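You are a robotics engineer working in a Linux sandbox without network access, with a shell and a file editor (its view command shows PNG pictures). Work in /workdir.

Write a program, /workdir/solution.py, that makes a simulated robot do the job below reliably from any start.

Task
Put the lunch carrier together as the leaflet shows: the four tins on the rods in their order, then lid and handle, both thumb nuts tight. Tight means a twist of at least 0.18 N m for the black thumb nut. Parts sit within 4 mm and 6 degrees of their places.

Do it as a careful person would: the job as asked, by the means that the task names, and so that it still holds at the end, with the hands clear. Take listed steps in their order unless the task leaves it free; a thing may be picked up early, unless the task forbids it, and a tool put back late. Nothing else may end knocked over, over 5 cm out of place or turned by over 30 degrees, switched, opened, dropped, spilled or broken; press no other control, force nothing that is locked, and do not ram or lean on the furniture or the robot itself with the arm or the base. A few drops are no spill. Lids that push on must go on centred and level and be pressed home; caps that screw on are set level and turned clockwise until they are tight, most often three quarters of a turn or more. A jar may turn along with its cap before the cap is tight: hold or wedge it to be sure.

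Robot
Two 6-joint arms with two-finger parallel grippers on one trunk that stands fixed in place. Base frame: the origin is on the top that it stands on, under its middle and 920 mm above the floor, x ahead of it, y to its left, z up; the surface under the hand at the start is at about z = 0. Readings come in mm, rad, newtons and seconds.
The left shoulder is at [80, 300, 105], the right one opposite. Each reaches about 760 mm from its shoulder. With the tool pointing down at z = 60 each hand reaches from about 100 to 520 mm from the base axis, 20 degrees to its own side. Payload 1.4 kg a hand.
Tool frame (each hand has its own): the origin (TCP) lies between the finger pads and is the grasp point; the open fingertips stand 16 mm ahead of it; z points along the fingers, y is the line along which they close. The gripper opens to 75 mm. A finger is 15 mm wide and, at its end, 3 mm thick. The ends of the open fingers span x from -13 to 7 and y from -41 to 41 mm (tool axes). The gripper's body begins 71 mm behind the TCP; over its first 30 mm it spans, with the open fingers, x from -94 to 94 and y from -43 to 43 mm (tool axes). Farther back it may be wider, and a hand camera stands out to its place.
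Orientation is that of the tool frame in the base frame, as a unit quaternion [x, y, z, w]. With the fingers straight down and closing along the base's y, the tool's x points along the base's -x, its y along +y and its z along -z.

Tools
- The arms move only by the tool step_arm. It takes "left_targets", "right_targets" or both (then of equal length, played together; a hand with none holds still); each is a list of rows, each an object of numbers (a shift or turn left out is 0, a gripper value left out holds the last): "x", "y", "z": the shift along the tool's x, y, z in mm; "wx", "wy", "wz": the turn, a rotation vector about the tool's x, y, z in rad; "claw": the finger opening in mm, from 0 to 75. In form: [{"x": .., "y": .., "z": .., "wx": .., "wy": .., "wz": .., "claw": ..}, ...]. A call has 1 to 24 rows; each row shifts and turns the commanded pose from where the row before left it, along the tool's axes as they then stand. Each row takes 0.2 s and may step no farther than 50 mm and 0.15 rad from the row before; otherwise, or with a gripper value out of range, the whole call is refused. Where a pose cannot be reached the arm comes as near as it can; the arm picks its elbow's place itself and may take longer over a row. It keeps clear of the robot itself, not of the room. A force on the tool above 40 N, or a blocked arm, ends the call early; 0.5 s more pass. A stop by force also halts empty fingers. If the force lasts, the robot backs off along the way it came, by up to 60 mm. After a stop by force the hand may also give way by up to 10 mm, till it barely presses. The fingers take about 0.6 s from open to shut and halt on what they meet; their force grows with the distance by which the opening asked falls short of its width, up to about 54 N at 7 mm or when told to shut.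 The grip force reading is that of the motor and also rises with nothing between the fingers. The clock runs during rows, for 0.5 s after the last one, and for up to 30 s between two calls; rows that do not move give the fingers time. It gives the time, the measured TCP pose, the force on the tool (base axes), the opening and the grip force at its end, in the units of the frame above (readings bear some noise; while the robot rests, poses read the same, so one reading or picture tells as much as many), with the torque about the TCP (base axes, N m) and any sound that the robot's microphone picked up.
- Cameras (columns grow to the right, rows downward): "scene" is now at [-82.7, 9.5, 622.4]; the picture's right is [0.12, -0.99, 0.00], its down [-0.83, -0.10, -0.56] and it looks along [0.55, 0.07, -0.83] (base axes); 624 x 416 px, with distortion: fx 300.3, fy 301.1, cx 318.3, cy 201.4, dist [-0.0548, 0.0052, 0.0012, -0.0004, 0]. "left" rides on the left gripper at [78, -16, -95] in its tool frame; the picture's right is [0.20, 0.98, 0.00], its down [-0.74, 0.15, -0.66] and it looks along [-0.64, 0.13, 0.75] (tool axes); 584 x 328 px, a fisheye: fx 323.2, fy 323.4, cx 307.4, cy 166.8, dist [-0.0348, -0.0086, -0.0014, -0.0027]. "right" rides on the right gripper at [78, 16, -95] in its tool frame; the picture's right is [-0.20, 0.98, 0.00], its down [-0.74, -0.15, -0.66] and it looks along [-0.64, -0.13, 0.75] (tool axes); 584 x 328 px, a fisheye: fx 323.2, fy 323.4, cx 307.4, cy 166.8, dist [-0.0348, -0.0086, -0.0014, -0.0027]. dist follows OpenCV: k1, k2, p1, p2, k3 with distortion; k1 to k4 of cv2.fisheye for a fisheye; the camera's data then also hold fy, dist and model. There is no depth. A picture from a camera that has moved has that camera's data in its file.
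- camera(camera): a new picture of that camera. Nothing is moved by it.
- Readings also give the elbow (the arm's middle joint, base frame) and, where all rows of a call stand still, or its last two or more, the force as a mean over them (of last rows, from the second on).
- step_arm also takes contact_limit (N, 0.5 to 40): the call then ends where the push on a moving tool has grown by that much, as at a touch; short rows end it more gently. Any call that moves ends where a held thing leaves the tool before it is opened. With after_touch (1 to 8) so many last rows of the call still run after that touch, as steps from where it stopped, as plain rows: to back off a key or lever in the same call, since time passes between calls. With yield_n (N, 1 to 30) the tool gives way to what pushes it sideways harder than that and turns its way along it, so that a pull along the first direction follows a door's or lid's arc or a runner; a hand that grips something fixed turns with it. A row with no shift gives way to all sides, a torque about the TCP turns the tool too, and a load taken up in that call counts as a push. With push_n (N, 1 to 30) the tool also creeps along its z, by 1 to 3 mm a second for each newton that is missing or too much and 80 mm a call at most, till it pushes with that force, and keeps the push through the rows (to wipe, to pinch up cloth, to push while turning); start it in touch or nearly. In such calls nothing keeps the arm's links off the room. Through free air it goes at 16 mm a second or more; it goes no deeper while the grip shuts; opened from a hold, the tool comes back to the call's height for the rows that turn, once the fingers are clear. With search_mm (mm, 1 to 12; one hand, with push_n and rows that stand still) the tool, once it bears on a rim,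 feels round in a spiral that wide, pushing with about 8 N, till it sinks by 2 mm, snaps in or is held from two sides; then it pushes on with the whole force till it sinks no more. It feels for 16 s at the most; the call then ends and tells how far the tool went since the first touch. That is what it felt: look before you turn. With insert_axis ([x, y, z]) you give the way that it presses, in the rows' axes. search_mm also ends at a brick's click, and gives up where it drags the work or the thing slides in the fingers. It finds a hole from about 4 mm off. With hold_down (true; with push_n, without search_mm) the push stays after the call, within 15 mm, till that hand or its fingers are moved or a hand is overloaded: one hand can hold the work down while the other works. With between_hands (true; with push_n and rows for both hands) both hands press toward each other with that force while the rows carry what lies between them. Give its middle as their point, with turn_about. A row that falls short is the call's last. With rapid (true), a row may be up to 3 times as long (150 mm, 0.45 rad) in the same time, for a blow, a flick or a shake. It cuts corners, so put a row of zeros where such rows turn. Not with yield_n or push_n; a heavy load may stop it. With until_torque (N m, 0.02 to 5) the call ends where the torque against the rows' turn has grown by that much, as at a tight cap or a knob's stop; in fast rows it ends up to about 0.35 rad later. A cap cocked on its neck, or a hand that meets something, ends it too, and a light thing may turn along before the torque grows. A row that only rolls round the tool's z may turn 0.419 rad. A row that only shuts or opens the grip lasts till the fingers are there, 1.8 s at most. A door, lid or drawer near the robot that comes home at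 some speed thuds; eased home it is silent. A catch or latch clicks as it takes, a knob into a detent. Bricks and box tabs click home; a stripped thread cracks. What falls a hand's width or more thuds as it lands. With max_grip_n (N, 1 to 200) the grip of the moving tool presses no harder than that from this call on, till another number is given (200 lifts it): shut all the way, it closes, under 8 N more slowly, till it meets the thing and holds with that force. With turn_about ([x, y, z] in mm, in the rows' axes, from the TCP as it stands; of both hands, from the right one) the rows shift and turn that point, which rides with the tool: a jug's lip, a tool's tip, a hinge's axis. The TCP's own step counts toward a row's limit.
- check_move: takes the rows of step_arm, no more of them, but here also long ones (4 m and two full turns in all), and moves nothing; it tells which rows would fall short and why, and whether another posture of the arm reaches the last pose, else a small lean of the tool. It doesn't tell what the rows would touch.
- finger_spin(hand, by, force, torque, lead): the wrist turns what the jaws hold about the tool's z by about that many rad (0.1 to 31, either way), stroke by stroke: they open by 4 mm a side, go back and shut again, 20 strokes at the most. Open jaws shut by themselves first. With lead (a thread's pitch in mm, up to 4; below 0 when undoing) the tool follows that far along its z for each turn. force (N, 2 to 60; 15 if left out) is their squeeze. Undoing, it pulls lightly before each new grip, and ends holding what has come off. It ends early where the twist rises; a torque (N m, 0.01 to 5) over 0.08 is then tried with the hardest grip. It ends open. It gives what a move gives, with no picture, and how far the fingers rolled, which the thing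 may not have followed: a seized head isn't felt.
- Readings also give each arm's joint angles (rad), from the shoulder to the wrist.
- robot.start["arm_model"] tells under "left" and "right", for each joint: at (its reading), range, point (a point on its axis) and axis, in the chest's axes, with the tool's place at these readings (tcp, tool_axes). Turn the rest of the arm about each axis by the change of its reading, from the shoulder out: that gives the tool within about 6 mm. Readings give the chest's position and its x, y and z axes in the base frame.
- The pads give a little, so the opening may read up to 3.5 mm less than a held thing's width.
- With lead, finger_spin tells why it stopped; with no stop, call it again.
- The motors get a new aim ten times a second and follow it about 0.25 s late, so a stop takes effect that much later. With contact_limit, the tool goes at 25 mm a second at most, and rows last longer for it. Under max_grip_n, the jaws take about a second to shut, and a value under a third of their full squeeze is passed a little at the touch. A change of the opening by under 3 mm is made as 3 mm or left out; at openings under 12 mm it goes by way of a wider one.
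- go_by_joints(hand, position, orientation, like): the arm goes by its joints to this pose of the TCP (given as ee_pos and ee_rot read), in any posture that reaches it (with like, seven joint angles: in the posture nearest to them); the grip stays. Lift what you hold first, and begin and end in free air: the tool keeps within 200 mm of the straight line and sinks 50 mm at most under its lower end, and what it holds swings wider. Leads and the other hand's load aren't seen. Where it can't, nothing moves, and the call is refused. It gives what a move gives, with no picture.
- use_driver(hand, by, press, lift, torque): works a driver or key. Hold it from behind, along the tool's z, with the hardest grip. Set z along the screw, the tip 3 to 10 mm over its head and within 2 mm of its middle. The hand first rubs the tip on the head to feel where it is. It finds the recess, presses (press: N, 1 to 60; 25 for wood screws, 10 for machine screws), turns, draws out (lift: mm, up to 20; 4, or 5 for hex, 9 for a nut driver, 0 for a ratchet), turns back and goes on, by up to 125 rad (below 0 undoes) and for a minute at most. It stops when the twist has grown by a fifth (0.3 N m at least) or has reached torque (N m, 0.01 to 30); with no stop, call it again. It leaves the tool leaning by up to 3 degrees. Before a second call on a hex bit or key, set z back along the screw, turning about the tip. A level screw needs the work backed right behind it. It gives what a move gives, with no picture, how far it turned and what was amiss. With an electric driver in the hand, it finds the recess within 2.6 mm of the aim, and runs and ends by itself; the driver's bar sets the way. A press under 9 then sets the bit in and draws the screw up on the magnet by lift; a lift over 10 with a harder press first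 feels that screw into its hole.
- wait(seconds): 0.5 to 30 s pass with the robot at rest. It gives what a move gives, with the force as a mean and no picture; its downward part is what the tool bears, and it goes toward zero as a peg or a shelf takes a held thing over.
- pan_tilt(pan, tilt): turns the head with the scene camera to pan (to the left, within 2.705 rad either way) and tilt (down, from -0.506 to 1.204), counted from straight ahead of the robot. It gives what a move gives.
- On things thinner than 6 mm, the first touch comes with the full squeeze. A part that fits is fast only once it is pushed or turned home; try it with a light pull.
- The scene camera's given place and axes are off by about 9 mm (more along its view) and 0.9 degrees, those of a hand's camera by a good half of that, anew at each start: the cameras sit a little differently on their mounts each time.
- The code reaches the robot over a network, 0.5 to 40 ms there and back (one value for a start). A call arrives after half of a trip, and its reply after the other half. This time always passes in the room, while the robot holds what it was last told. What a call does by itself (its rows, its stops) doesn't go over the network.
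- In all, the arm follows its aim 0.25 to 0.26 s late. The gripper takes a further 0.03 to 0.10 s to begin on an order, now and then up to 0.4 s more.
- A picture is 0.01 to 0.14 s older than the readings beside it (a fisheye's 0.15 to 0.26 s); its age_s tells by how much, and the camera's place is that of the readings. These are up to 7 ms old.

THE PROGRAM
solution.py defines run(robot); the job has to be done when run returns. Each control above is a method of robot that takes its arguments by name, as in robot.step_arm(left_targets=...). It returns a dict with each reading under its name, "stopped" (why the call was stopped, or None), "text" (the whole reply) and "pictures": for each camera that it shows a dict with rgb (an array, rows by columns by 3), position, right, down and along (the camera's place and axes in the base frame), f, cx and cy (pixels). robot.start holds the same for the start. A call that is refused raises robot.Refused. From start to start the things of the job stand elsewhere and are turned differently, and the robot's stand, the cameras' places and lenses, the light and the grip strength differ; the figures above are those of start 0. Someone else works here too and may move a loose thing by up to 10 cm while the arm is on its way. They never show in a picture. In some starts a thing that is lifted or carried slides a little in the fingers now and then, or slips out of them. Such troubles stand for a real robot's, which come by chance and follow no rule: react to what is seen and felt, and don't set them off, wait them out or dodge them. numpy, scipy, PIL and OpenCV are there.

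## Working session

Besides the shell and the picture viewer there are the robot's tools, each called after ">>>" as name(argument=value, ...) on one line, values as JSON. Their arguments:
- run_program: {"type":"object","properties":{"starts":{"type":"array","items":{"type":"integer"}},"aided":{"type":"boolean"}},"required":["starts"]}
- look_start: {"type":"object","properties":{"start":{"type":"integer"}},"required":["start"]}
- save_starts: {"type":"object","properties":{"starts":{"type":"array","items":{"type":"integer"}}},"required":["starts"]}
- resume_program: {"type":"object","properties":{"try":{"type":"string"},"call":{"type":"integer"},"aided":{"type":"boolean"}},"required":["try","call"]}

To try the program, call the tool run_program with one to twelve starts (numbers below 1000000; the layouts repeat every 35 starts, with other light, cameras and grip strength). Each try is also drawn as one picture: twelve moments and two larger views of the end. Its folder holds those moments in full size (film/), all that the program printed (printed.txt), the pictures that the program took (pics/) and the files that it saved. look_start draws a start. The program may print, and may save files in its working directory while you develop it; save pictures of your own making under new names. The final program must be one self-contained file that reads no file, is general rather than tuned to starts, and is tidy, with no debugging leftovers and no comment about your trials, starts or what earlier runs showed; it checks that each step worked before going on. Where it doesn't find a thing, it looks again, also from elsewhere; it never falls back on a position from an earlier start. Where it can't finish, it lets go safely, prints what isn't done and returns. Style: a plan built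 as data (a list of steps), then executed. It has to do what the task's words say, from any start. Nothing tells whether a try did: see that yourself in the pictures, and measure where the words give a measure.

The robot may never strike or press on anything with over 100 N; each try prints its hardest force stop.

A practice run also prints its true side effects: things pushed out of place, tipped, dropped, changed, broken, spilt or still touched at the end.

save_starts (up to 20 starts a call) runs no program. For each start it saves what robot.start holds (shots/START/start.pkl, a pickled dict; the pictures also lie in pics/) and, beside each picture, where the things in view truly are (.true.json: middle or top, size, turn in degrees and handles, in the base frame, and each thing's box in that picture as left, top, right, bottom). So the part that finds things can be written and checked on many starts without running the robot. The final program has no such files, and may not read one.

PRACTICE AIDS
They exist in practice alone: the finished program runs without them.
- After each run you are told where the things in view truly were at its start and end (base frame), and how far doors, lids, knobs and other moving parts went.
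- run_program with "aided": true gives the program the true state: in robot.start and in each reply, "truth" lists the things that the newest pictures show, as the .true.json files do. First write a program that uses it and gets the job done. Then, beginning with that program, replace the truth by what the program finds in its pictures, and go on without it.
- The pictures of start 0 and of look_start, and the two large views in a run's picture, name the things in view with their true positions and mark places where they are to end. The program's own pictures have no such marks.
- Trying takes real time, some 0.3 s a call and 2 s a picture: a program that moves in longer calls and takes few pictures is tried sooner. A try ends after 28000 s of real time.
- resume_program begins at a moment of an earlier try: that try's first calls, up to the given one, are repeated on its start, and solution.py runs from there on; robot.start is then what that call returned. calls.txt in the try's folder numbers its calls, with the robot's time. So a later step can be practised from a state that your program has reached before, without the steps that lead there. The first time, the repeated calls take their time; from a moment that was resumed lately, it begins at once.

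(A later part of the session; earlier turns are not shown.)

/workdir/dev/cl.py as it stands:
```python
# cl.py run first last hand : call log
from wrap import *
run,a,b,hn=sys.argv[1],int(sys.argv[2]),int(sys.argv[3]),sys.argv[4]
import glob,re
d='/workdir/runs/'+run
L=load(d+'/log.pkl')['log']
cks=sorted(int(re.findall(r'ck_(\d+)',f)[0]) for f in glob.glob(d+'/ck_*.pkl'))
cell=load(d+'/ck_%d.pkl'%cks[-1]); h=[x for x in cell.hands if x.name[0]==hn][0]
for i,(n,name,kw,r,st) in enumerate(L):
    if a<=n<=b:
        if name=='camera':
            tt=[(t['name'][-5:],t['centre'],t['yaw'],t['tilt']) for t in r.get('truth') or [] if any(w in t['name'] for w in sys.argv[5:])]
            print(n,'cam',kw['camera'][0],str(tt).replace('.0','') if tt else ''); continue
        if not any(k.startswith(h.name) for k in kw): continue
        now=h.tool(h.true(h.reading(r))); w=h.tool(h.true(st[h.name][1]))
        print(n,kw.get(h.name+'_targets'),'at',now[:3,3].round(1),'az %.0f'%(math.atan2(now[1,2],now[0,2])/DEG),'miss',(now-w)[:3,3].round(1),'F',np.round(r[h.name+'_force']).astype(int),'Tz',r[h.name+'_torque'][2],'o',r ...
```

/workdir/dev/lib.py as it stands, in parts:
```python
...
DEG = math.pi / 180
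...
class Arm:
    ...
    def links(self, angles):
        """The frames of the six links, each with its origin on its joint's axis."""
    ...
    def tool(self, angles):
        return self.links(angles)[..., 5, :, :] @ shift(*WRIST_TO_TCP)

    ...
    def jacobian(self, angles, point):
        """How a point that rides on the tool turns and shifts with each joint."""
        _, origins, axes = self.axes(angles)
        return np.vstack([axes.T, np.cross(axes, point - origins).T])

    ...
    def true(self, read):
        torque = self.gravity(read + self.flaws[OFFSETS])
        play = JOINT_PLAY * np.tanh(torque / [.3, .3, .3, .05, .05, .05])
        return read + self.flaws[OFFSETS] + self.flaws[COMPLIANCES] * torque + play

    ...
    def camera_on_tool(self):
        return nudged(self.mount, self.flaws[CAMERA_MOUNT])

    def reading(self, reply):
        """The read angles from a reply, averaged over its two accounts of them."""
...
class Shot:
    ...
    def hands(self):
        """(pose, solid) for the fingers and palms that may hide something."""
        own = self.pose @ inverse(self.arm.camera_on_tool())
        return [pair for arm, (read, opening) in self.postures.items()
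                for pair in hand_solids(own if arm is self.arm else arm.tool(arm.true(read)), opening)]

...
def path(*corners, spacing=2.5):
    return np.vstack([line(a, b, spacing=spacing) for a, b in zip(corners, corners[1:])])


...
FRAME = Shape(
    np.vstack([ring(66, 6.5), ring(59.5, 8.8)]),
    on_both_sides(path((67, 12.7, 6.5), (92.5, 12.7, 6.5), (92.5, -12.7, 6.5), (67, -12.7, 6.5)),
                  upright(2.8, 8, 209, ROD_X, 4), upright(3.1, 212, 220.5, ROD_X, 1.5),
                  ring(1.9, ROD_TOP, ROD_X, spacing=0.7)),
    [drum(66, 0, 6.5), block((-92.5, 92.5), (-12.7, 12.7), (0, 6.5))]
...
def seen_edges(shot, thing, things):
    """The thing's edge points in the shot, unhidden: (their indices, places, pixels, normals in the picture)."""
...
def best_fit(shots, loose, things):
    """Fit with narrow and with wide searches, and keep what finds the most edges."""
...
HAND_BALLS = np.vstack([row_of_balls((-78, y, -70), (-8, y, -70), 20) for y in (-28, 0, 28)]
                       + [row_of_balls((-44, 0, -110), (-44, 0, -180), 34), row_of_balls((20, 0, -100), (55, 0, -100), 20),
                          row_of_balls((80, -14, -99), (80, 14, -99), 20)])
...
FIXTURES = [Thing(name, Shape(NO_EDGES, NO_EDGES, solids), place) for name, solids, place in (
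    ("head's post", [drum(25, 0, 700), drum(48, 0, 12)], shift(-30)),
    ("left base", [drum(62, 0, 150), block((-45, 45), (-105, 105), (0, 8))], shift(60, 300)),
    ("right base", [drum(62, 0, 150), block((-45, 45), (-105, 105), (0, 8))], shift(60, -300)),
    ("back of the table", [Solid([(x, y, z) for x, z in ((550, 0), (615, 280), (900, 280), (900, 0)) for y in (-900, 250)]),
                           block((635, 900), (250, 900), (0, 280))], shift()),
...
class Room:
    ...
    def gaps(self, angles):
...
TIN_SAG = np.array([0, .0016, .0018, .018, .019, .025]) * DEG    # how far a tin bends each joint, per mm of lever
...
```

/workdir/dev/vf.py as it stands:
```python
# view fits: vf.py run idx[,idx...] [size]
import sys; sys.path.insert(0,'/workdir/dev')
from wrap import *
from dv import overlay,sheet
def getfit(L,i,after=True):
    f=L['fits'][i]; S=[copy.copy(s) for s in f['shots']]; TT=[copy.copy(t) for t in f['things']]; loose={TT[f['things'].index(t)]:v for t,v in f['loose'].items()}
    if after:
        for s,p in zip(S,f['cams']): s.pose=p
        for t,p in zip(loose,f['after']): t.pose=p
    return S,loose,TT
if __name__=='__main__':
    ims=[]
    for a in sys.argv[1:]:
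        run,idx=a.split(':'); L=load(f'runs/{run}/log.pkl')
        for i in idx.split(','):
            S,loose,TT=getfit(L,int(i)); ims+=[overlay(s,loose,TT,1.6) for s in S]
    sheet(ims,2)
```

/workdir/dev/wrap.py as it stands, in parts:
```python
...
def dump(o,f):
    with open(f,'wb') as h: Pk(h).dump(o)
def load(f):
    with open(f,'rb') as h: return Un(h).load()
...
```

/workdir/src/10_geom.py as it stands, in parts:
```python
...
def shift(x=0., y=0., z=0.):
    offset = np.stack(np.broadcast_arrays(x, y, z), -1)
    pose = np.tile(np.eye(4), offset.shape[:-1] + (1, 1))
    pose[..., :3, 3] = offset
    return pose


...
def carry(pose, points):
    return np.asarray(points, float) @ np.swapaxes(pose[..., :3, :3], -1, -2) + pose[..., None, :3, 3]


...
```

View /workdir/runs/023_start11/film.png

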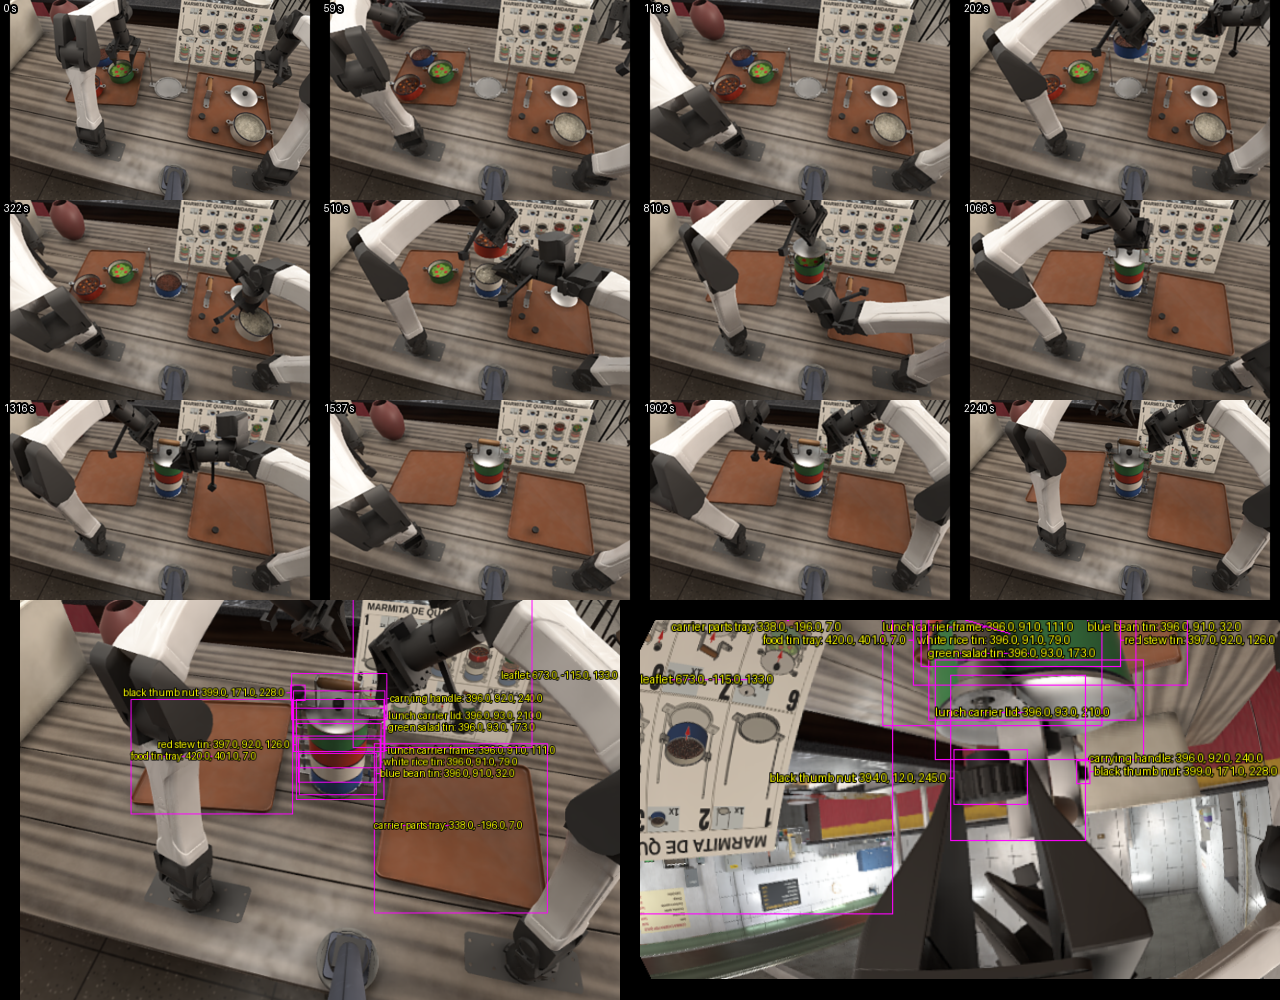

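```bash
cd /workdir; python3 dev/cl.py 023_start14 713 803 l andle | tr -s ' ' | grep -vE '^[0-9]+ (2 at|cam r)' | cut -c1-130; echo; python3 dev/cl.py 023_start11 963 998 r nut | tr -s ' ' | grep -vE '^[0-9]+ (cam l)' | cut -c1-150
```

```text
713 cam l [('andle', [354, 84, 240], 86, 0)]
714 3 at [358.6 163.5 247.1] az -12 miss [ 0.7 -0. 1.7] F [ 1 -1 3] Tz -0.06 o 25.2 
716 5 at [358.3 164. 237.4] az -12 miss [0.4 0.4 1.1] F [ 2 -2 4] Tz -0.04 o 25.2 
717 5 at [357.3 163.1 248.6] az -12 miss [-0.6 -0.5 -1.8] F [-3 3 -6] Tz -0.05 o 25.2 
718 3 at [357.7 164.5 252. ] az -12 miss [-0.2 0.9 -1.4] F [-2 3 -5] Tz -0.03 o 25.2 
726 cam l [('andle', [353, 83, 240], 87, 0)]
727 4 at [356.9 163.2 248.2] az -12 miss [ 0. -2. -0.5] F [0 0 1] Tz 0.0 o 25.2 
735 cam l [('andle', [353, 83, 240], 87, 0)]
736 3 at [357.6 166.7 245.7] az -12 miss [-0.1 2. 0.5] F [ 2 -1 3] Tz 0.07 o 25.2 
743 5 at [358.1 165.2 237.6] az -12 miss [0.3 0.5 1.3] F [ 3 -2 6] Tz 0.02 o 25.2 
744 5 at [358.5 165. 248.5] az -12 miss [ 0.7 0.3 -1.7] F [-3 2 -4] Tz -0.04 o 25.2 
745 3 at [359. 165.4 252.7] az -12 miss [ 1.2 0.7 -0.6] F [-3 3 -6] Tz 0.01 o 25.2 
752 cam l [('andle', [353, 84, 240], 87, 0)]
753 3 at [356.6 164.3 247. ] az -12 miss [ 0.2 -1. -1.7] F [ 4 -2 4] Tz 0.04 o 25.2 
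761 cam l [('andle', [353, 84, 240], 87, 0)]
762 3 at [355.7 165.1 246.7] az -12 miss [-0.7 0. 1.1] F [ 3 -3 4] Tz 0.0 o 25.2 
765 5 at [357.5 165.9 238.1] az -12 miss [1.1 0.9 1.5] F [ 2 -3 5] Tz 0.07 o 25.2 
766 5 at [356.7 167.2 250.2] az -12 miss [ 0.4 2.2 -0.4] F [-4 1 -6] Tz 0.03 o 25.2 
767 3 at [356.5 167.3 251.9] az -12 miss [ 0.2 2.2 -1.7] F [-2 2 -5] Tz 0.03 o 25.2 
774 cam l [('andle', [352, 84, 240], 88, 0)]
775 3 at [356.3 166.4 248.1] az -13 miss [ 0.5 0.7 -0.4] F [0 0 2] Tz 0.08 o 25.2 
782 cam l [('andle', [352, 84, 240], 88, 0)]
783 3 at [356.9 165.2 245.2] az -12 miss [ 0.8 0.2 -0.4] F [0 1 2] Tz -0.05 o 25.2 
785 5 at [356.6 165.6 237.9] az -12 miss [0.5 0.6 1.3] F [ 2 -1 5] Tz -0.04 o 25.2 
786 5 at [351.5 167.3 239.4] az -12 miss [ -4.6 2.3 -11.1] F [ -2 1 -18] Tz 0.01 o 25.2 
787 3 at [347.3 167.3 239.8] az -12 miss [ -8.7 2.3 -13.8] F [ -2 1 -19] Tz -0.02 o 25.2 
794 cam l [('andle', [346, 86, 240], 92, 0)]
800 5 at [336.7 168.7 239.9] az -12 miss [ -9.4 0.7 -12.4] F [ -3 0 -22] Tz 0.01 o 25.2 
801 24 at [261.9 121.4 296.5] az -15 miss [-60.1 224.5 231.3] F [ 3 -5 -14] Tz 0.04 o 25.4 
802 24 at [ 372. -120.9 197.5] az -15 miss [ 50. -17.8 132.2] F [23 -1 30] Tz -1.41 o 26.4 
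803 14 at [ 375.4 -138.8 204.2] az -17 miss [ 53.4 -35.7 138.9] F [ 9 -5 7] Tz -0.58 o 26.9 stopped in row 3 (left hand): 

963 cam r [('b nut', [399, 171, 228], 55, 0), ('b nut', [395, 11, 238], 100, 0)]
964 4 at [391.8 8.5 244.8] az 70 miss [ 0.3 -0.4 -1.8] F [6 4 4] Tz 0.0 o 25.9 
965 2 at [392.4 9.8 248. ] az 70 miss [1. 0.9 1.5] F [-4 -2 -4] Tz -0.03 o 25.9 
966 2 at [390.7 9.1 245.4] az 70 miss [-0.8 0.2 -1.2] F [4 3 2] Tz 0.0 o 25.9 
967 2 at [391.8 8.8 246.8] az 70 miss [ 0.3 -0.1 0.2] F [-5 -2 -6] Tz -0.07 o 25.9 
968 5 at [391.3 9.3 241.4] az 70 miss [-0.2 0.4 3.9] F [4 2 8] Tz -0.08 o 25.9 
969 24 at [391.4 12.1 240.8] az 31 miss [3.5 0.3 5.2] F [-4 -6 -2] Tz 0.07 o 25.9 
970 9 at [390.6 12.2 241.1] az 20 miss [2.8 0.4 5.5] F [-4 -6 -4] Tz 0.09 o 25.9 
971 7 at [390.2 10. 244.6] az 19 miss [-0.4 -2.3 -2.5] F [5 6 5] Tz 0.06 o 25.9 
972 5 at [391.5 11.6 262.4] az 19 miss [ 0.9 -0.6 1.3] F [-5 -6 -6] Tz 0.09 o 25.9 
973 24 at [391. 8.7 258.2] az 58 miss [-0.5 -0.3 3.7] F [-7 -4 -7] Tz -0.1 o 25.9 
974 8 at [390.8 8.4 257.3] az 69 miss [-0.7 -0.5 2.7] F [-8 -3 -7] Tz -0.1 o 25.9 
980 cam r [('b nut', [399, 171, 228], 55, 0), ('b nut', [392, 12, 247], 100, 1)]
986 24 at [227.4 -99.1 107.2] az 10 miss [15.9 32.4 39.4] F [2 2 2] Tz 0.07 o 25.9 
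987 7 at [ 211.5 -132.2 69.3] az 0 miss [-0. -0.8 1.5] F [2 3 1] Tz 0.08 o 25.9 
988 9 at [ 213.6 -130.6 34.8] az 0 miss [2.1 0.9 2. ] F [-1 1 3] Tz 0.04 o 25.9 
989 2 at [ 211.4 -131.3 31.5] az 1 miss [-0.1 0.2 -1.3] F [1 4 1] Tz -0.04 o 25.9 
990 5 at [ 211. -132.7 22.1] az 0 miss [-0.5 -1.3 1.3] F [-6 0 18] Tz -0.02 o 25.9 
991 3 at [ 210.7 -133.4 20.1] az 0 miss [-0.8 -1.9 3.3] F [-13 -5 30] Tz -0.03 o 25.9 
992 3 at [ 211.8 -133.1 21.2] az 1 miss [ 0.2 -1.6 8.4] F [-5 -2 13] Tz 0.07 o 25.9 stopped in row 3 (right hand):
993 5 at [ 212.2 -133.1 20.5] az 0 miss [ 0.7 -1.6 11.6] F [-5 0 12] Tz 0.08 o 25.9 stopped in row 4 (right hand):
994 1 at [ 212.3 -133. 20.8] az 0 miss [0.1 0.2 0.3] F [-6 -2 14] Tz 0.09 o 25.9 
995 2 at [ 212.3 -140.2 21.6] az -2 miss [ 0.1 -7.1 1.2] F [-8 -1 17] Tz 0.14 o 43.5 
996 7 at [ 192.2 -136.1 37.2] az -1 miss [-1.1 -2.9 -3.2] F [ 2 -3 -2] Tz 0.08 o 44.0 
997 cam r [('b nut', [399, 171, 228], 55, 0), ('b nut', [216, -133, 13], 32, 0)]
998 7 at [ 173.7 -134.3 59.8] az -0 miss [-0.7 -1.1 -0.6] F [ 1 -2 -2] Tz 0.06 o 44.0 
```

```bash
cd /workdir; grep -nE 'Could|While' runs/023_start4/printed.txt | cut -c1-60; tail -32 runs/023_start4/printed.txt | grep -E 'nut' | tail -8 | cut -c1-150| tr -s ' ';  python3 dev/cl.py 023_start4 1278 1290 r nut | tr -s ' ' | cut -c1-150; tail -5 runs/023_start4/calls.txt | cut -c1-300
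```

```text
50:Could not put the white tin on the rods: the fingers don'
153:Could not start the left nut: the first nut and the rods
179:Could not start the right nut: the second nut and the ro
206:Could not start the right nut: the second nut doesn't ta
215:Could not start the right nut: the hand met something on
216:Could not start the right nut: row 1 steps farther than 
 fit#146 [1212] second nut (224.7 -68.4 4.7 yaw 1.07 tilt 0.12) moved [ 0. -0.1 -0. ] [ 0.4 2.5 -0.1] sup 0.39 0.51 
 fit#147 [1214] second nut (222.6 -68.4 4.5 yaw 1.06 tilt 0.53) moved [ 0. -0.4 -0. ] [-2.2 -0.1 -0.2] sup 0.71 0.15 
 fit#149 [1280] second nut (223.1 -70.6 4.2 yaw 1.06 tilt 0.54) moved [0. 0. 0.] [ 0.5 -1.8 -0.2] sup 0.84 0.76 
 fit#152 [1282] second nut (223.5 -68.7 3.8 yaw 1.06 tilt 0.18) moved [-0. -0.2 0. ] [ 0.3 1.8 -0.4] sup 0.72 0.09 
 fit#153 [1288] second nut (223.5 -67.9 3.5 yaw 1.06 tilt 0.56) moved [-0.1 -0.4 -0. ] [-0.1 0.8 -0.3] sup 0.75 0.13 
Could not start the right nut: the hand met something on its way to the second nut
Could not start the right nut: row 1 steps farther than a row can; nothing moved
== checkpoint 1289 start the right nut t=2609 real=3073
1278 18 at [ 299.8 -494.6 295.7] az -16 miss [-0.1 -0.2 -0.4] F [ 1 -4 5] Tz -0.01 o 19.8 
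1279 cam r [('b nut', [314, 185, 228], 77, 0), ('b nut', [215, -72, 13], -52, 0)]
1280 15 at [ 216.7 -487.4 315.9] az -48 miss [-0.9 1. -0.1] F [ 1 -2 1] Tz -0.01 o 19.8 
1281 24 at [179.3 -59. 63.6] az -13 miss [0.9 0.5 1.5] F [0 0 3] Tz 0.01 o 43.8 
1282 cam r [('b nut', [314, 185, 228], 77, 0), ('b nut', [215, -72, 13], -52, 0)]
1283 8 at [195.2 -61.8 43.3] az -14 miss [-2.7 0.5 0.7] F [-1 1 13] Tz 0.11 o 43.8 
1284 2 at [195.4 -62. 42.2] az -14 miss [-2.5 0.3 -0.3] F [-1 2 14] Tz 0.14 o 43.8 
1285 2 at [194.3 -62. 42. ] az -14 miss [-3.6 0.4 -0.6] F [ 1 -5 17] Tz 0.37 o 43.8 
1286 2 at [194.5 -62.2 41.7] az -14 miss [-3.4 0.1 -0.8] F [ 2 -4 19] Tz 0.37 o 43.8 
1287 2 at [194.4 -62.2 41.4] az -14 miss [-3.5 0.2 -1.1] F [ 1 -1 23] Tz 0.35 o 43.8 
1288 cam r [('b nut', [314, 185, 228], 77, 0), ('b nut', [215, -72, 13], -52, 0)]
1289 8 at [196.2 -60.3 17.8] az -13 miss [-20.8 5.4 -5.1] F [-5 -3 39] Tz 0.55 o 43.8 
1285 2604.9 s step_arm
1286 2605.9 s step_arm
1287 2606.8 s step_arm
1288 2606.8 s camera
1289 2609.1 s step_arm
```

```bash
cd /workdir; grep -B7 -A3 -E 'Could not put the handle' runs/023_start14/printed.txt | cut -c1-170 | tr -s ' '; grep -B4 -A0 -E 'While putting back: the handle' runs/023_start14/printed.txt | cut -c1-170 | tr -s ' '; echo; grep -B3 -A0 -E 'Could not' runs/023_start1/printed.txt | cut -c1-170 | tr -s ' ';  grep -E ' frame ' runs/023_start8/printed.txt | cut -c1-170 | tr -s ' ' | sed -e 's/moved \[[^]]*\]//' | head -20
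```

```text
 fit#48 [470] frame (359.1 84.3 3.4 yaw 86.41 tilt 0.00) moved [-0. 0. -0.7] [0.5 1.4 0.6] sup 0.00 0.46 
 fit#49 [489] handle (358.4 82.5 239.1 yaw -92.80 tilt 0.81) moved [-0.8 0.5 0.5] [-1. -2.9 0.9] sup 0.81 0.70 [-1.5 -0.5 15.2 -1.5 0. 13.1]
 fit#49 [489] frame (358.2 83.9 2.9 yaw 87.00 tilt 0.00) moved [-0. 0. 0.6] [-0.9 -0.4 -0.5] sup 0.00 0.46 
 fit#50 [502] handle (359.4 85.9 233.0 yaw -93.64 tilt 0.64) moved [ 0.4 0.4 -0.8] [1.3 1.2 0.1] sup 0.78 0.68 [ 1.5 0.6 7.3 1.5 -0.1 8.8]
 fit#50 [502] frame (359.6 84.3 2.9 yaw 86.60 tilt 0.00) moved [-0. 0. -0.4] [1.3 0.4 0. ] sup 0.00 0.47 
 fit#51 [515] handle (356.3 83.2 214.0 yaw -93.49 tilt 0.56) moved [-0.6 -0.3 -0.2] [-1.1 -2.4 -1.1] sup 0.79 0.62 [ -0.8 1.9 -10.8 -0.8 2.1 -12.3]
 fit#51 [515] frame (358.3 83.9 3.5 yaw 86.43 tilt 0.00) moved [ 0. -0. -0.2] [-1.2 -0.5 0.6] sup 0.00 0.36 
Could not put the handle on the rods: the handle and the rods are not where they should be
 fit#52 [530] handle (460.2 -141.2 5.6 yaw 166.29 tilt 0.09) moved [ 0. 0.1 -3.5] [-0.7 2.2 0.5] sup 0.00 0.75 
 fit#53 [532] handle (460.1 -142.3 5.6 yaw 164.97 tilt 0.10) moved [ 0. -0. -1.3] [-0. -1.2 -0.1] sup 0.16 0.73 
While putting back: the handle is not where it was put
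 fit#51 [515] frame (358.3 83.9 3.5 yaw 86.43 tilt 0.00) moved [ 0. -0. -0.2] [-1.2 -0.5 0.6] sup 0.00 0.36 
Could not put the handle on the rods: the handle and the rods are not where they should be
 fit#52 [530] handle (460.2 -141.2 5.6 yaw 166.29 tilt 0.09) moved [ 0. 0.1 -3.5] [-0.7 2.2 0.5] sup 0.00 0.75 
 fit#53 [532] handle (460.1 -142.3 5.6 yaw 164.97 tilt 0.10) moved [ 0. -0. -1.3] [-0. -1.2 -0.1] sup 0.16 0.73 
While putting back: the handle is not where it was put

 fit#31 [339] lid (456.2 -136.2 4.1 yaw 93.50 tilt 0.11) moved [ 0. -0.1 -0. ] [-1.3 0.3 0.2] sup 0.76 0.73 
 fit#32 [342] lid (456.3 -136.0 4.2 yaw 93.44 tilt 0.30) moved [-0. -0.2 -0.1] [0.1 0.2 0. ] sup 0.78 0.71 
 [346] ['stopped in row 7 (right hand): the held thing left the tool; the commanded pose is now the measured one']
Could not put the lid on the rods: the fingers don't hold the lid
--
 fit#38 [412] tray (376.9 -75.7 -0.6 yaw 90.58 tilt 0.00) moved [-0. 0. 0.] [ 0.6 0.5 -0.3] sup 0.87 0.00 
 fit#39 [412] tray (443.5 533.1 -0.5 yaw 106.16 tilt 0.00) moved [ 0. -0. 0.3] [-0.7 -0.1 0.2] sup 0.87 0.00 
 fit#40 [414] lid (461.3 -147.7 8.9 yaw 103.04 tilt 0.23) moved [-0.1 -0.2 7.9] [ 5.7 -10.7 4.9] sup 0.13 0.16 
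Could not put the lid on the rods: the lid is not where it was
--
== checkpoint 537 put the lid on the rods t=1201 real=1400
 fit#55 [539] handle (445.3 29.8 2.9 yaw 0.66 tilt 0.19) moved [-0. 0.2 0.1] [ 5. 0.7 -0.4] sup 0.61 0.69 
 fit#56 [542] handle (445.3 29.9 3.3 yaw 0.58 tilt 0.28) moved [ 0. 0.1 -0.1] [-0. 0.1 0.7] sup 0.70 0.70 
Could not put the handle on the rods: no clear way for the left arm
--
 fit#75 [714] frame (367.4 205.2 3.1 yaw 94.86 tilt 0.00) moved [ 0. 0. -0.2] [ 0.8 -0.2 0.8] sup 0.53 0.63 
 fit#76 [726] first nut (361.0 284.5 237.3 yaw -5.72 tilt 3.15) moved [-0.2 -3.1 -0. ] [-0.3 1. 0.6] sup 0.40 0.46 [-0.1 -2. 12.2]
 fit#76 [726] frame (366.8 204.8 3.2 yaw 95.59 tilt 0.00) moved [0. 0. 0.7] [-0.6 -0.4 0. ] sup 0.53 0.57 
Could not start the left nut: the first nut and the rods are not where they should be
--
 fit#98 [948] frame (367.4 205.1 3.4 yaw 95.53 tilt 0.00) moved [-0. 0. -0.4] [1. 0.1 0.2] sup 0.74 0.50 
 fit#99 [963] second nut (374.2 125.5 229.5 yaw 65.02 tilt 0.62) moved [-0.2 -0.5 0. ] [1. 0.5 0.6] sup 0.45 0.44 [-0.3 0. 4.5]
 fit#99 [963] frame (366.6 205.4 3.0 yaw 95.43 tilt 0.00) moved [-0. 0. -0.1] [-0.8 0.3 -0.4] sup 0.64 0.55 
Could not start the right nut: the right arm can't reach there
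--
 fit#108 [1075] frame (366.6 205.5 3.2 yaw 95.51 tilt 0.00) moved [-0. 0. 0.1] [0.7 1. 0.2] sup 0.00 0.63 
 fit#109 [1084] second nut (374.4 126.2 230.6 yaw 69.94 tilt 0.40) moved [-0.1 0.1 0. ] [0.6 0.6 0.2] sup 0.43 0.66 [0.2 0.2 5.4]
 fit#109 [1084] frame (367.0 205.6 3.2 yaw 95.50 tilt 0.00) moved [-0. 0. -0.] [ 0.4 0.1 -0.1] sup 0.00 0.62 
Could not start the right nut: the right arm can't reach there
--
 fit#122 [1251] frame (367.2 204.6 2.3 yaw 95.36 tilt 0.00) moved [-0. 0. 0.5] [ 0.4 -0.3 -0.2] sup 0.60 0.50 
 fit#123 [1260] second nut (374.8 126.7 231.9 yaw 70.17 tilt 0.63) moved [ 0. -0.5 -0. ] [ 0.3 0.4 -0.5] sup 0.51 0.61 [0.9 0. 7.6]
 fit#123 [1260] frame (367.2 205.4 2.3 yaw 95.57 tilt 0.00) moved [0. 0. 0.2] [-0. 0.8 -0.1] sup 0.62 0.55 
Could not start the right nut: the right arm can't reach there
 fit#0 [67] frame (343.8 243.5 -0.1 yaw 141.16 tilt 0.06)  [-0.7 -0.7 -0.8] sup 0.00 0.70 
 fit#1 [70] frame (343.6 243.6 0.3 yaw 140.64 tilt 0.13)  [-0.2 0.1 0.7] sup 0.79 0.71 
 fit#7 [141] frame (324.4 225.6 2.1 yaw 121.70 tilt 0.00)  [-6.6 -2.8 0.8] sup 0.73 0.70 
 fit#13 [144] frame (323.1 223.6 0.7 yaw 120.81 tilt 0.19)  [-1.3 -2. -1.3] sup 0.00 0.69 
 fit#14 [147] frame (324.2 223.9 0.5 yaw 121.32 tilt 0.27)  [1.1 0.3 0.3] sup 0.84 0.66 
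 fit#20 [218] frame (311.9 217.8 1.6 yaw 111.89 tilt 0.00)  [-17. -4.5 0.5] sup 0.75 0.74 
 fit#26 [221] frame (312.2 215.4 -0.3 yaw 112.37 tilt 0.24)  [ 0.3 -2.4 -1.8] sup 0.61 0.69 
 fit#27 [224] frame (314.1 217.6 -0.6 yaw 114.29 tilt 0.32)  [2. 2.4 0.4] sup 0.73 0.72 
 fit#33 [297] frame (313.6 218.7 1.7 yaw 113.11 tilt 0.00)  [-19.8 -6.2 1.5] sup 0.71 0.72 
 fit#39 [300] frame (316.3 219.2 -0.4 yaw 115.32 tilt 0.20)  [ 2.7 0.5 -2.1] sup 0.42 0.69 
 fit#40 [303] frame (318.5 220.8 -0.9 yaw 117.00 tilt 0.31)  [2.2 1.7 0.4] sup 0.73 0.69 
 fit#46 [374] frame (314.7 219.0 1.5 yaw 113.75 tilt 0.00)  [-24.6 -7.9 2.9] sup 0.70 0.72 
Could not stand the frame within reach of both hands: the frame can't be stood so that both rods are in reach
 fit#57 [436] frame (314.0 218.4 1.9 yaw 113.71 tilt 0.00)  [-0.7 -0.6 0.4] sup 0.74 0.75 
 fit#63 [439] frame (317.3 219.1 1.9 yaw 114.45 tilt 0.41)  [ 3.3 0.7 -0. ] sup 0.12 0.57 
 fit#64 [442] frame (318.1 218.8 -0.6 yaw 116.50 tilt 0.43)  [ 0.7 -0.2 -2.2] sup 0.77 0.71 
 fit#70 [514] frame (306.2 215.2 1.7 yaw 108.30 tilt 0.00)  [-14.9 -4.7 0.3] sup 0.74 0.75 
 fit#76 [517] frame (309.8 214.7 -0.4 yaw 111.37 tilt 0.38)  [ 3.6 -0.6 -2.1] sup 0.41 0.68 
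 fit#77 [520] frame (309.8 215.9 -0.6 yaw 111.27 tilt 0.45)  [-0. 1.4 0.8] sup 0.78 0.72 
 fit#83 [591] frame (312.0 216.8 1.5 yaw 112.02 tilt 0.00)  [-24.9 -7.2 1.5] sup 0.73 0.72 
```

```bash
cd /workdir; ls runs/023_start4/film | tail -4; python3 - <<'E'
import sys; sys.path.insert(0,'dev')
from wrap import *
for run,n,ck in(('023_start4',1287,1289),('023_start4',1289,1289),('023_start11',990,1129),('023_start11',991,1129)):
    L=load(f'runs/{run}/log.pkl')['log']; cell=load(f'runs/{run}/ck_{ck}.pkl'); h=cell.hands[1]
    r=[l for l in L if l[0]==n][0][3]; q=h.reading(r); T=h.tool(h.true(q))
    print(q/DEG,'tilt',math.acos(-T[2,2])/DEG,'cam',(T@h.camera_on_tool())[:3,3],'wrist',h.links(h.true(q))[3:,:3,3].round().tolist())
    room=cell.room(h); g=room.gaps(h.true(q)[None])[0]; names=['self','other','table']+[t.name for t in room.things+FIXTURES]
    print({k:round(v) for k,v in zip(names,g) if v<39})
E
python3 - <<'E'
import cv2,glob
f=sorted(glob.glob('/workdir/runs/023_start4/film/*'))
im=cv2.imread('/workdir/runs/023_start4/film.png'); cv2.imwrite('/workdir/dev/m1.png',im[600:])
E
```

```text
08_1394s.png
09_1719s.png
10_2128s.png
11_2609s.png
[ 78.83   3.76 124.55  56.31 -46.27  92.17] tilt 45.00596211402364 cam [ 85.82 -15.94  52.07] wrist [[110.0, -38.0, 264.0], [110.0, -41.0, 190.0], [110.0, -41.0, 190.0]]
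{'table': 26, 'second nut': 14, 'tray': 22, 'right base': 33}
[ 74.46   4.3  127.61  47.71 -39.09  83.72] tilt 37.865144852591264 cam [ 88.27 -18.22  42.61] wrist [[129.0, -48.0, 250.0], [131.0, -45.0, 176.0], [131.0, -45.0, 176.0]]
{'table': 2, 'second nut': 11, 'tray': -1, 'right base': 33}
[ 64.83 -18.64 149.17  29.68 -37.8   52.47] tilt 42.4800186078597 cam [  85.95 -121.49   36.9 ] wrist [[119.0, -157.0, 243.0], [131.0, -133.0, 175.0], [131.0, -133.0, 175.0]]
{'table': -1, 'tray': -4, 'right base': 28}
[ 64.98 -18.46 149.64  29.08 -38.    52.23] tilt 42.627568846052874 cam [  85.59 -122.68   34.48] wrist [[118.0, -157.0, 241.0], [130.0, -133.0, 172.0], [130.0, -133.0, 172.0]]
{'table': -3, 'tray': -5, 'right base': 28}
```

View /workdir/dev/m1.png

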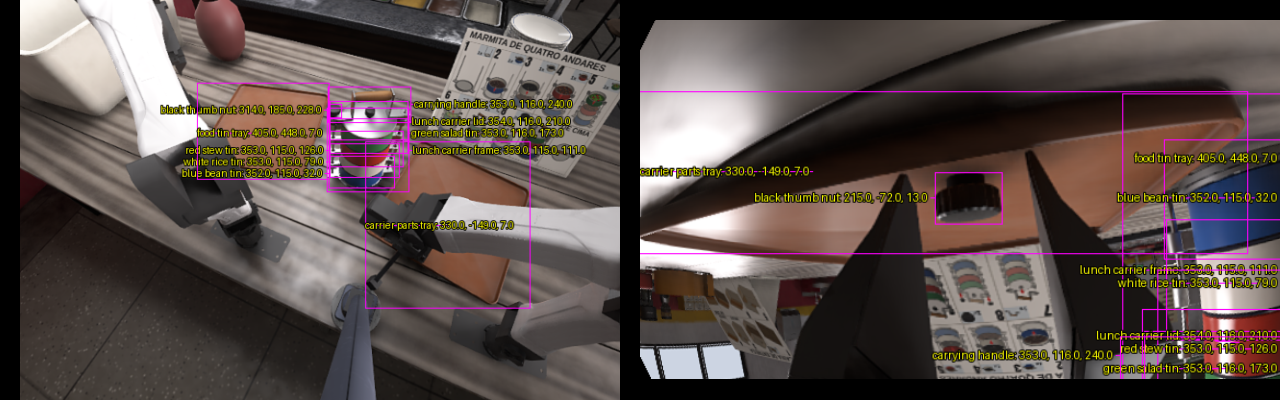

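```bash
cd /workdir; ls runs/023_start4/ runs/023_start4/pics | grep -v ck_ | head -14; ls shots | head -50 | tr '\n' ' '; python3 - <<'E'
import sys; sys.path.insert(0,'dev')
from wrap import *
st=pickle.load(open('shots/4/start.pkl','rb')); P=st['pictures']['scene']
im=cv2.imread('runs/023_start4/film/11_2609s.png'); print(im.shape,P['rgb'].shape,P['position'])
Rm=np.array([P['right'],P['down'],P['along']]); K=np.array([[P['f'],0,P['cx']],[0,P['fy'],P['cy']],[0,0,1]])
def pr(X): return cv2.projectPoints(np.array(X,float).reshape(-1,3),cv2.Rodrigues(Rm)[0],-Rm@P['position'],K,np.array(P['dist']))[0][:,0]
S=4; x0,y0=250,190
im=cv2.resize(im[y0:416,x0:520],None,fx=S,fy=S,interpolation=cv2.INTER_CUBIC); im=cv2.convertScaleAbs(im,alpha=1.5)
def dot_(X,c):
    for u in pr(X): cv2.circle(im,(int((u[0]-x0)*S),int((u[1]-y0)*S)),3,c,-1)
for s in FIXTURES[0].shape.solids: dot_(carry(FIXTURES[0].pose,s.points[s.points[:,2]<100]),(0,255,255))
L=load('runs/023_start4/log.pkl')['log']; cell=load('runs/023_start4/ck_1289.pkl'); h=cell.hands[1]
T=h.tool(h.true(h.reading([l for l in L if l[0]==1289][0][3])))
dot_((T@h.camera_on_tool())[:3,3],(0,0,255)); dot_(carry(T,HAND_BALLS[:,:3]),(0,255,0)); dot_([[0,0,0],[100,0,0],[100,-100,0]],(255,0,255))
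cv2.imwrite('dev/m1.png',im)
E
```

```text
runs/023_start4/:
calls.txt
film
film.png
log.pkl
pics
printed.txt
solution.py

runs/023_start4/pics:
000_left.json
000_left.png
000_right.json
000_right.png
0 1 10 11 12 13 14 15 16 17 18 19 2 20 21 22 23 24 25 26 27 28 29 3 30 31 32 33 34 35 36 37 38 39 4 5 6 7 8 9 (400, 640, 3) (416, 624, 3) [-91.   29.7 619.5]
```

View /workdir/dev/m1.png

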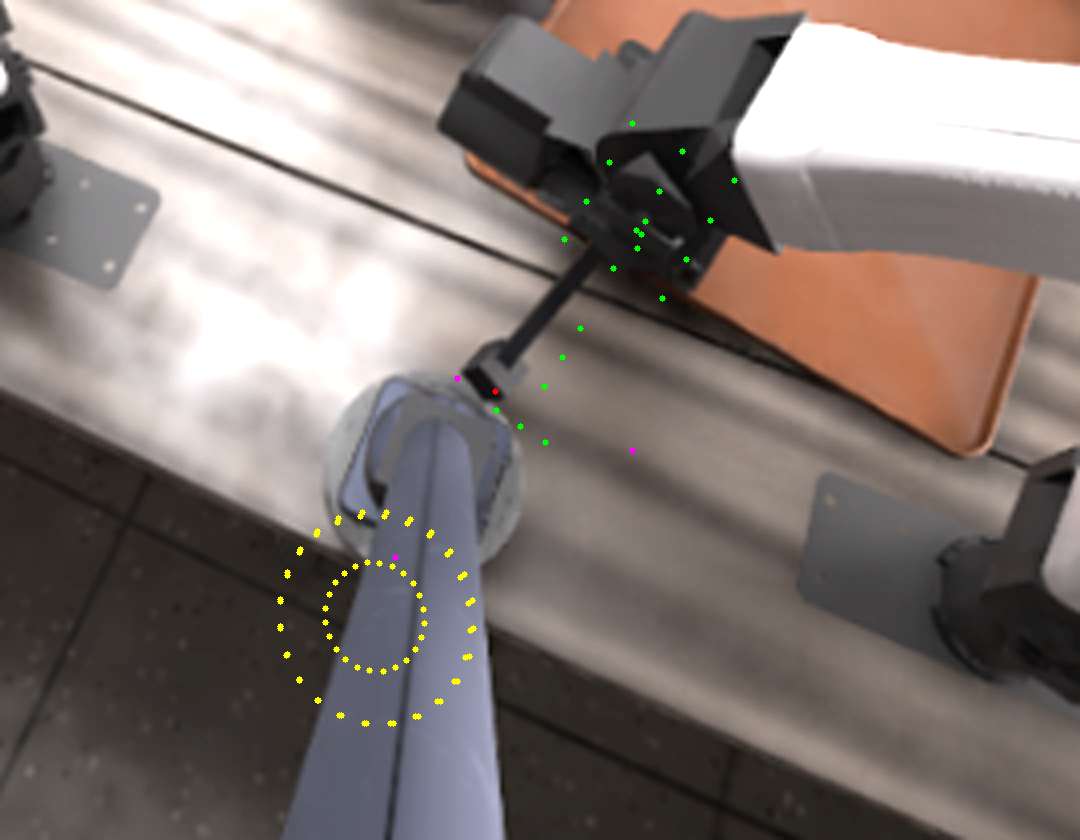

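```bash
cd /workdir; python3 - <<'E'
import sys; sys.path.insert(0,'dev')
from wrap import *
ims=[]
for s in (4,0,11,14):
    st=pickle.load(open(f'shots/{s}/start.pkl','rb')); P=st['pictures']['scene']; print(s,P['position'],st['head pan, tilt'])
    Rm=np.array([P['right'],P['down'],P['along']]); K=np.array([[P['f'],0,P['cx']],[0,P['fy'],P['cy']],[0,0,1]])
    def pr(X): return cv2.projectPoints(np.array(X,float).reshape(-1,3),cv2.Rodrigues(Rm)[0],-Rm@P['position'],K,np.array(P['dist']))[0][:,0]
    # top view of z=0
    xs,ys=np.meshgrid(np.arange(150,-100,-.5),np.arange(125,-125,-.5),indexing='ij')
    uv=pr(np.dstack([xs,ys,0*xs])).reshape(*xs.shape,2).astype(np.float32)
    im=cv2.remap(np.ascontiguousarray(P['rgb'][:,:,::-1]),uv[...,0],uv[...,1],cv2.INTER_CUBIC); im=cv2.convertScaleAbs(im,alpha=1.3)
    for x in range(-50,150,50):
        for y in range(-100,101,50): cv2.circle(im,(int((125-y)*2),int((150-x)*2)),2 if x or y else 5,(0,255,255),-1)
    ims.append(im)
cv2.imwrite('dev/m1.png',np.vstack([np.hstack(ims[:2]),np.hstack(ims[2:])]))
E
```

```text
4 [-91.   29.7 619.5] [0.407, 1.019]
0 [-82.7   9.5 622.4] [0.122, 0.983]
11 [-81.4  15.  624.8] [0.188, 0.951]
14 [-76.2  15.  631.3] [0.178, 0.873]
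```

View /workdir/dev/m1.png

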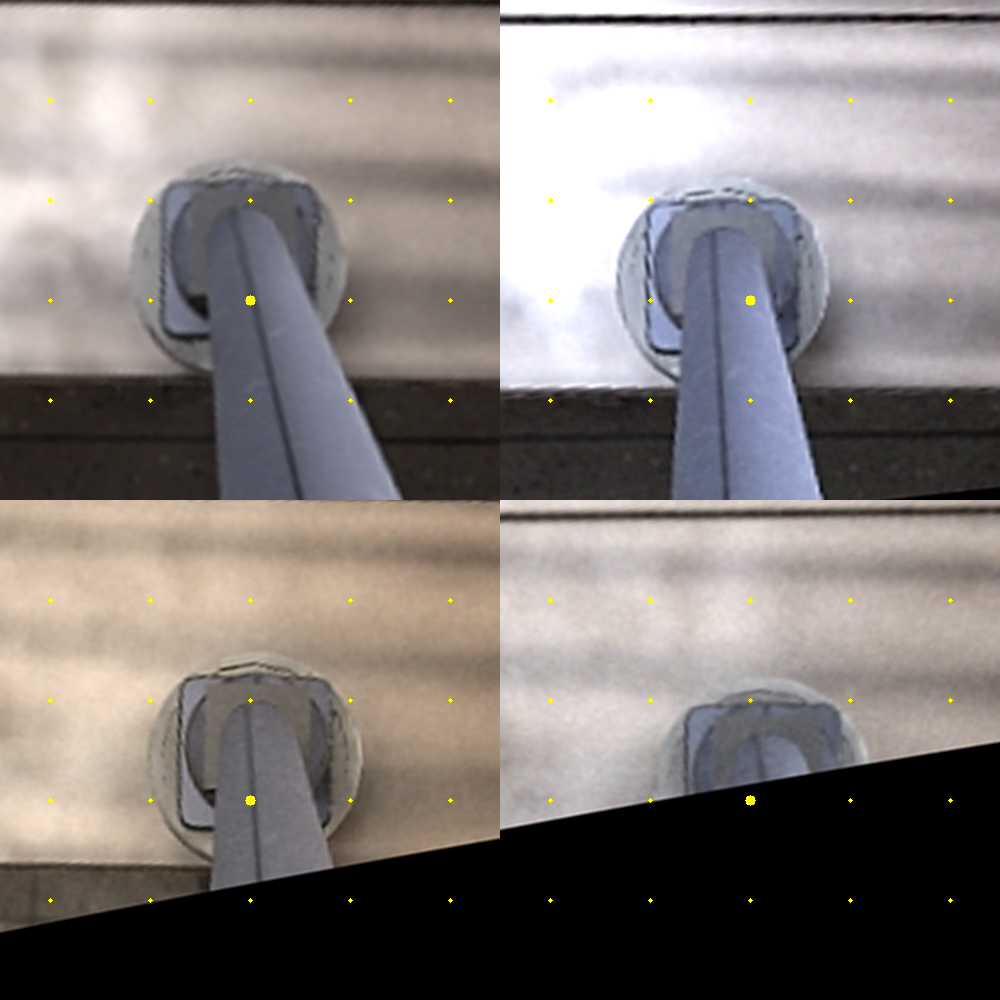

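```bash
cd /workdir; export OMP_NUM_THREADS=1; cat > dev/t40.py <<'E'
from wrap import *
for run,hn,ns in(('023_start11',0,(612,613,614,642,664)),('023_start11',1,(968,969,970,991))):
    L=load(f'runs/{run}/log.pkl')['log']; cell=load(f'runs/{run}/ck_1129.pkl'); h=cell.hands[hn]
    for n,name,kw,r,st in L:
        if n in ns:
            q=h.reading(r); T=h.tool(h.true(q)); J=h.jacobian(q,T[:3,3]+[0,0,-19]); Jt=h.jacobian(q,T[:3,3]); dq=TIN_SAG/3*J[5]
            w=st[h.name][1]
            print(n,'per N',Jt[3:]@dq,'miss',(T-h.tool(h.true(w)))[:3,3],'dq/N',dq/DEG,'q-w',(q-w)/DEG)
E
python3 dev/t40.py
cat > dev/t41.py <<'E'
# support statistics: true fits and displaced ones
from vf import *
import collections
rng=np.random.default_rng(0); out=[]
for s in sys.argv[1:]:
    L=load(f'runs/023_start{s}/log.pkl')
    for i,f in enumerate(L['fits']):
        if len(f['shots'])>4: kind='survey'
        elif len(f['loose'])==2: kind='gauge'
        else: kind='close%d'%len(f['shots'])
        S,loose,TT=getfit(L,i)
        for t,sup in zip(loose,f['support']):
            n=np.zeros(2)
            for sh in S:
                idx=seen_edges(sh,t,TT)[0]; n+=[(idx<len(t.shape.body)).sum(),(idx>=len(t.shape.body)).sum()]
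            nm=t.name.split()[-1]+('' if kind!='gauge' or t.shape is not FRAME else '+'+list(loose)[0].name.split()[-1])
            out.append((kind,nm,True,*sup,(np.array(sup)*(n+5)).sum()/(n.sum()+10),s,i))
        if rng.random()<.25 and kind!='survey':
            S,loose,TT=getfit(L,i); k=rng.integers(len(loose)); t=list(loose)[k]; a=rng.uniform(0,7); t.pose=shift(*(rng.uniform(45,90)*np.array([np.cos(a),np.sin(a)])))@t.pose
            try: best_fit(S,loose,TT)
            except Trouble: continue
            n=np.zeros(2)
            for sh in S:
                idx=seen_edges(sh,t,TT)[0]; n+=[(idx<len(t.shape.body)).sum(),(idx>=len(t.shape.body)).sum()]
            nm=t.name.split()[-1]+('' if kind!='gauge' or t.shape is not FRAME else '+'+list(loose)[0].name.split()[-1])
            out.append((kind,nm,False,*t.support,(np.array(t.support)*(n+5)).sum()/(n.sum()+10),s,i))
pickle.dump(out,open('/tmp/sup_%s.pkl'%sys.argv[1],'wb'))
E
(python3 dev/t41.py 1 2 9 14 & python3 dev/t41.py 4 11 18; wait); python3 - <<'E'
import pickle,numpy as np
o=pickle.load(open('/tmp/sup_1.pkl','rb'))+pickle.load(open('/tmp/sup_4.pkl','rb'))
np.set_printoptions(precision=2)
for k in sorted({(x[0],x[1]) for x in o}):
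    t=np.array([x[3:6] for x in o if x[:2]==k and x[2]]); f=np.array([x[3:6] for x in o if x[:2]==k and not x[2]])
    print(k,len(t),'min',t.min(0),'all lowest',np.sort(t[:,2])[:3],'med %.2f'%np.median(t[:,2]),'| false',len(f),np.sort(f[:,2])[::-1][:4] if len(f) else '')
E
```

```text
612 per N [ 2.65 -0.93  3.99] miss [ 1.74 -1.32  3.82] dq/N [ 0.   -0.18 -0.22 -0.74  0.1   0.01] q-w [ 0.2  -0.12 -0.4  -0.41 -0.66  0.32]
613 per N [ 2.23 -1.21  3.72] miss [ 1.75 -4.23  5.39] dq/N [ 0.   -0.18 -0.21 -0.67 -0.21 -0.01] q-w [ -1.95  -3.7    4.03  -6.95   5.57 -12.73]
614 per N [ 1.79 -1.26  3.32] miss [ 2.22 -4.39  5.16] dq/N [ 0.   -0.18 -0.2  -0.57 -0.29 -0.01] q-w [ 0.21  0.05 -0.5  -0.69 -1.8  -0.17]
642 per N [ 2.82 -1.04  4.46] miss [ 0.2  -0.86  3.03] dq/N [ 0.   -0.18 -0.23 -0.82  0.1  -0.  ] q-w [-0.02 -0.38 -0.01 -0.37 -0.09 -0.37]
664 per N [ 2.61 -0.93  3.87] miss [ 0.07 -0.21  3.65] dq/N [ 0.   -0.18 -0.21 -0.72  0.09  0.  ] q-w [ 0.13 -0.2  -0.45  0.08 -0.5   0.67]
968 per N [1.51 1.95 4.62] miss [-0.19  0.4   3.88] dq/N [-0.   -0.23 -0.21 -0.7   0.21 -0.02] q-w [ 0.05 -0.21 -0.39  0.06  0.07 -0.27]
969 per N [2.15 1.8  5.14] miss [3.54 0.26 5.23] dq/N [-0.   -0.24 -0.22 -0.8  -0.1   0.01] q-w [ -2.27  -2.51   3.37  -4.7    8.29 -10.87]
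970 per N [2.1  1.54 4.86] miss [2.76 0.4  5.53] dq/N [-0.   -0.24 -0.21 -0.74 -0.19  0.02] q-w [-0.05 -0.26 -0.32 -0.64 -0.49  0.03]
991 per N [2.08 1.71 2.15] miss [-0.78 -1.95  3.25] dq/N [-0.   -0.11 -0.17 -0.37 -0.44  0.02] q-w [ 0.11 -0.84 -0.29  1.28 -0.16 -0.38]
('close1', 'frame') 3 min [0.39 0.67 0.64] all lowest [0.64 0.71 0.74] med 0.71 | false 2 [0.27 0.15]
('close1', 'handle') 28 min [0.   0.56 0.61] all lowest [0.61 0.62 0.63] med 0.70 | false 7 [0.31 0.21 0.21 0.16]
('close1', 'lid') 24 min [0.13 0.16 0.14] all lowest [0.14 0.47 0.52] med 0.62 | false 9 [0.21 0.2  0.17 0.16]
('close1', 'nut') 55 min [0.39 0.09 0.4 ] all lowest [0.4  0.41 0.42] med 0.53 | false 19 [0.33 0.28 0.26 0.24]
('close1', 'tin') 75 min [0.5  0.13 0.39] all lowest [0.39 0.45 0.49] med 0.58 | false 14 [0.31 0.27 0.25 0.2 ]
('close2', 'frame') 3 min [0.43 0.69 0.65] all lowest [0.65 0.74 0.76] med 0.74 | false 0 
('close2', 'handle') 28 min [0.16 0.62 0.65] all lowest [0.65 0.65 0.65] med 0.71 | false 1 [0.17]
('close2', 'lid') 23 min [0.54 0.27 0.49] all lowest [0.49 0.53 0.54] med 0.64 | false 3 [0.2  0.18 0.14]
('close2', 'nut') 55 min [0.44 0.12 0.44] all lowest [0.44 0.45 0.46] med 0.56 | false 11 [0.23 0.19 0.19 0.17]
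('close2', 'tin') 75 min [0.51 0.1  0.46] all lowest [0.46 0.49 0.51] med 0.58 | false 19 [0.3  0.29 0.22 0.2 ]
('gauge', 'frame+handle') 26 min [0.   0.36 0.36] all lowest [0.36 0.44 0.45] med 0.53 | false 2 [0.2  0.18]
('gauge', 'frame+lid') 35 min [0.   0.45 0.45] all lowest [0.45 0.46 0.47] med 0.56 | false 3 [0.17 0.13 0.12]
('gauge', 'frame+nut') 95 min [0.   0.39 0.41] all lowest [0.41 0.42 0.42] med 0.54 | false 16 [0.3  0.28 0.24 0.23]
('gauge', 'frame+tin') 99 min [0.17 0.51 0.49] all lowest [0.49 0.55 0.55] med 0.65 | false 14 [0.34 0.33 0.31 0.29]
('gauge', 'handle') 26 min [0.46 0.53 0.54] all lowest [0.54 0.58 0.58] med 0.63 | false 1 [0.32]
('gauge', 'lid') 35 min [0.41 0.37 0.44] all lowest [0.44 0.45 0.45] med 0.52 | false 4 [0.25 0.23 0.21 0.16]
('gauge', 'nut') 95 min [0.36 0.33 0.41] all lowest [0.41 0.41 0.41] med 0.50 | false 9 [0.41 0.35 0.31 0.27]
('gauge', 'tin') 99 min [0.58 0.17 0.53] all lowest [0.53 0.53 0.54] med 0.63 | false 12 [0.35 0.27 0.27 0.27]
('survey', 'frame') 3 min [0.54 0.24 0.36] all lowest [0.36 0.71 0.72] med 0.71 | false 0 
('survey', 'handle') 20 min [0.74 0.6  0.65] all lowest [0.65 0.66 0.67] med 0.72 | false 0 
('survey', 'lid') 8 min [0.09 0.1  0.11] all lowest [0.11 0.11 0.71] med 0.75 | false 0 
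('survey', 'nut') 32 min [0.75 0.4  0.73] all lowest [0.73 0.76 0.78] med 0.81 | false 0 
('survey', 'tin') 18 min [0.31 0.15 0.25] all lowest [0.25 0.62 0.62] med 0.64 | false 0 
('survey', 'tray') 40 min [0.86 0.   0.85] all lowest [0.85 0.85 0.86] med 0.88 | false 0 
```

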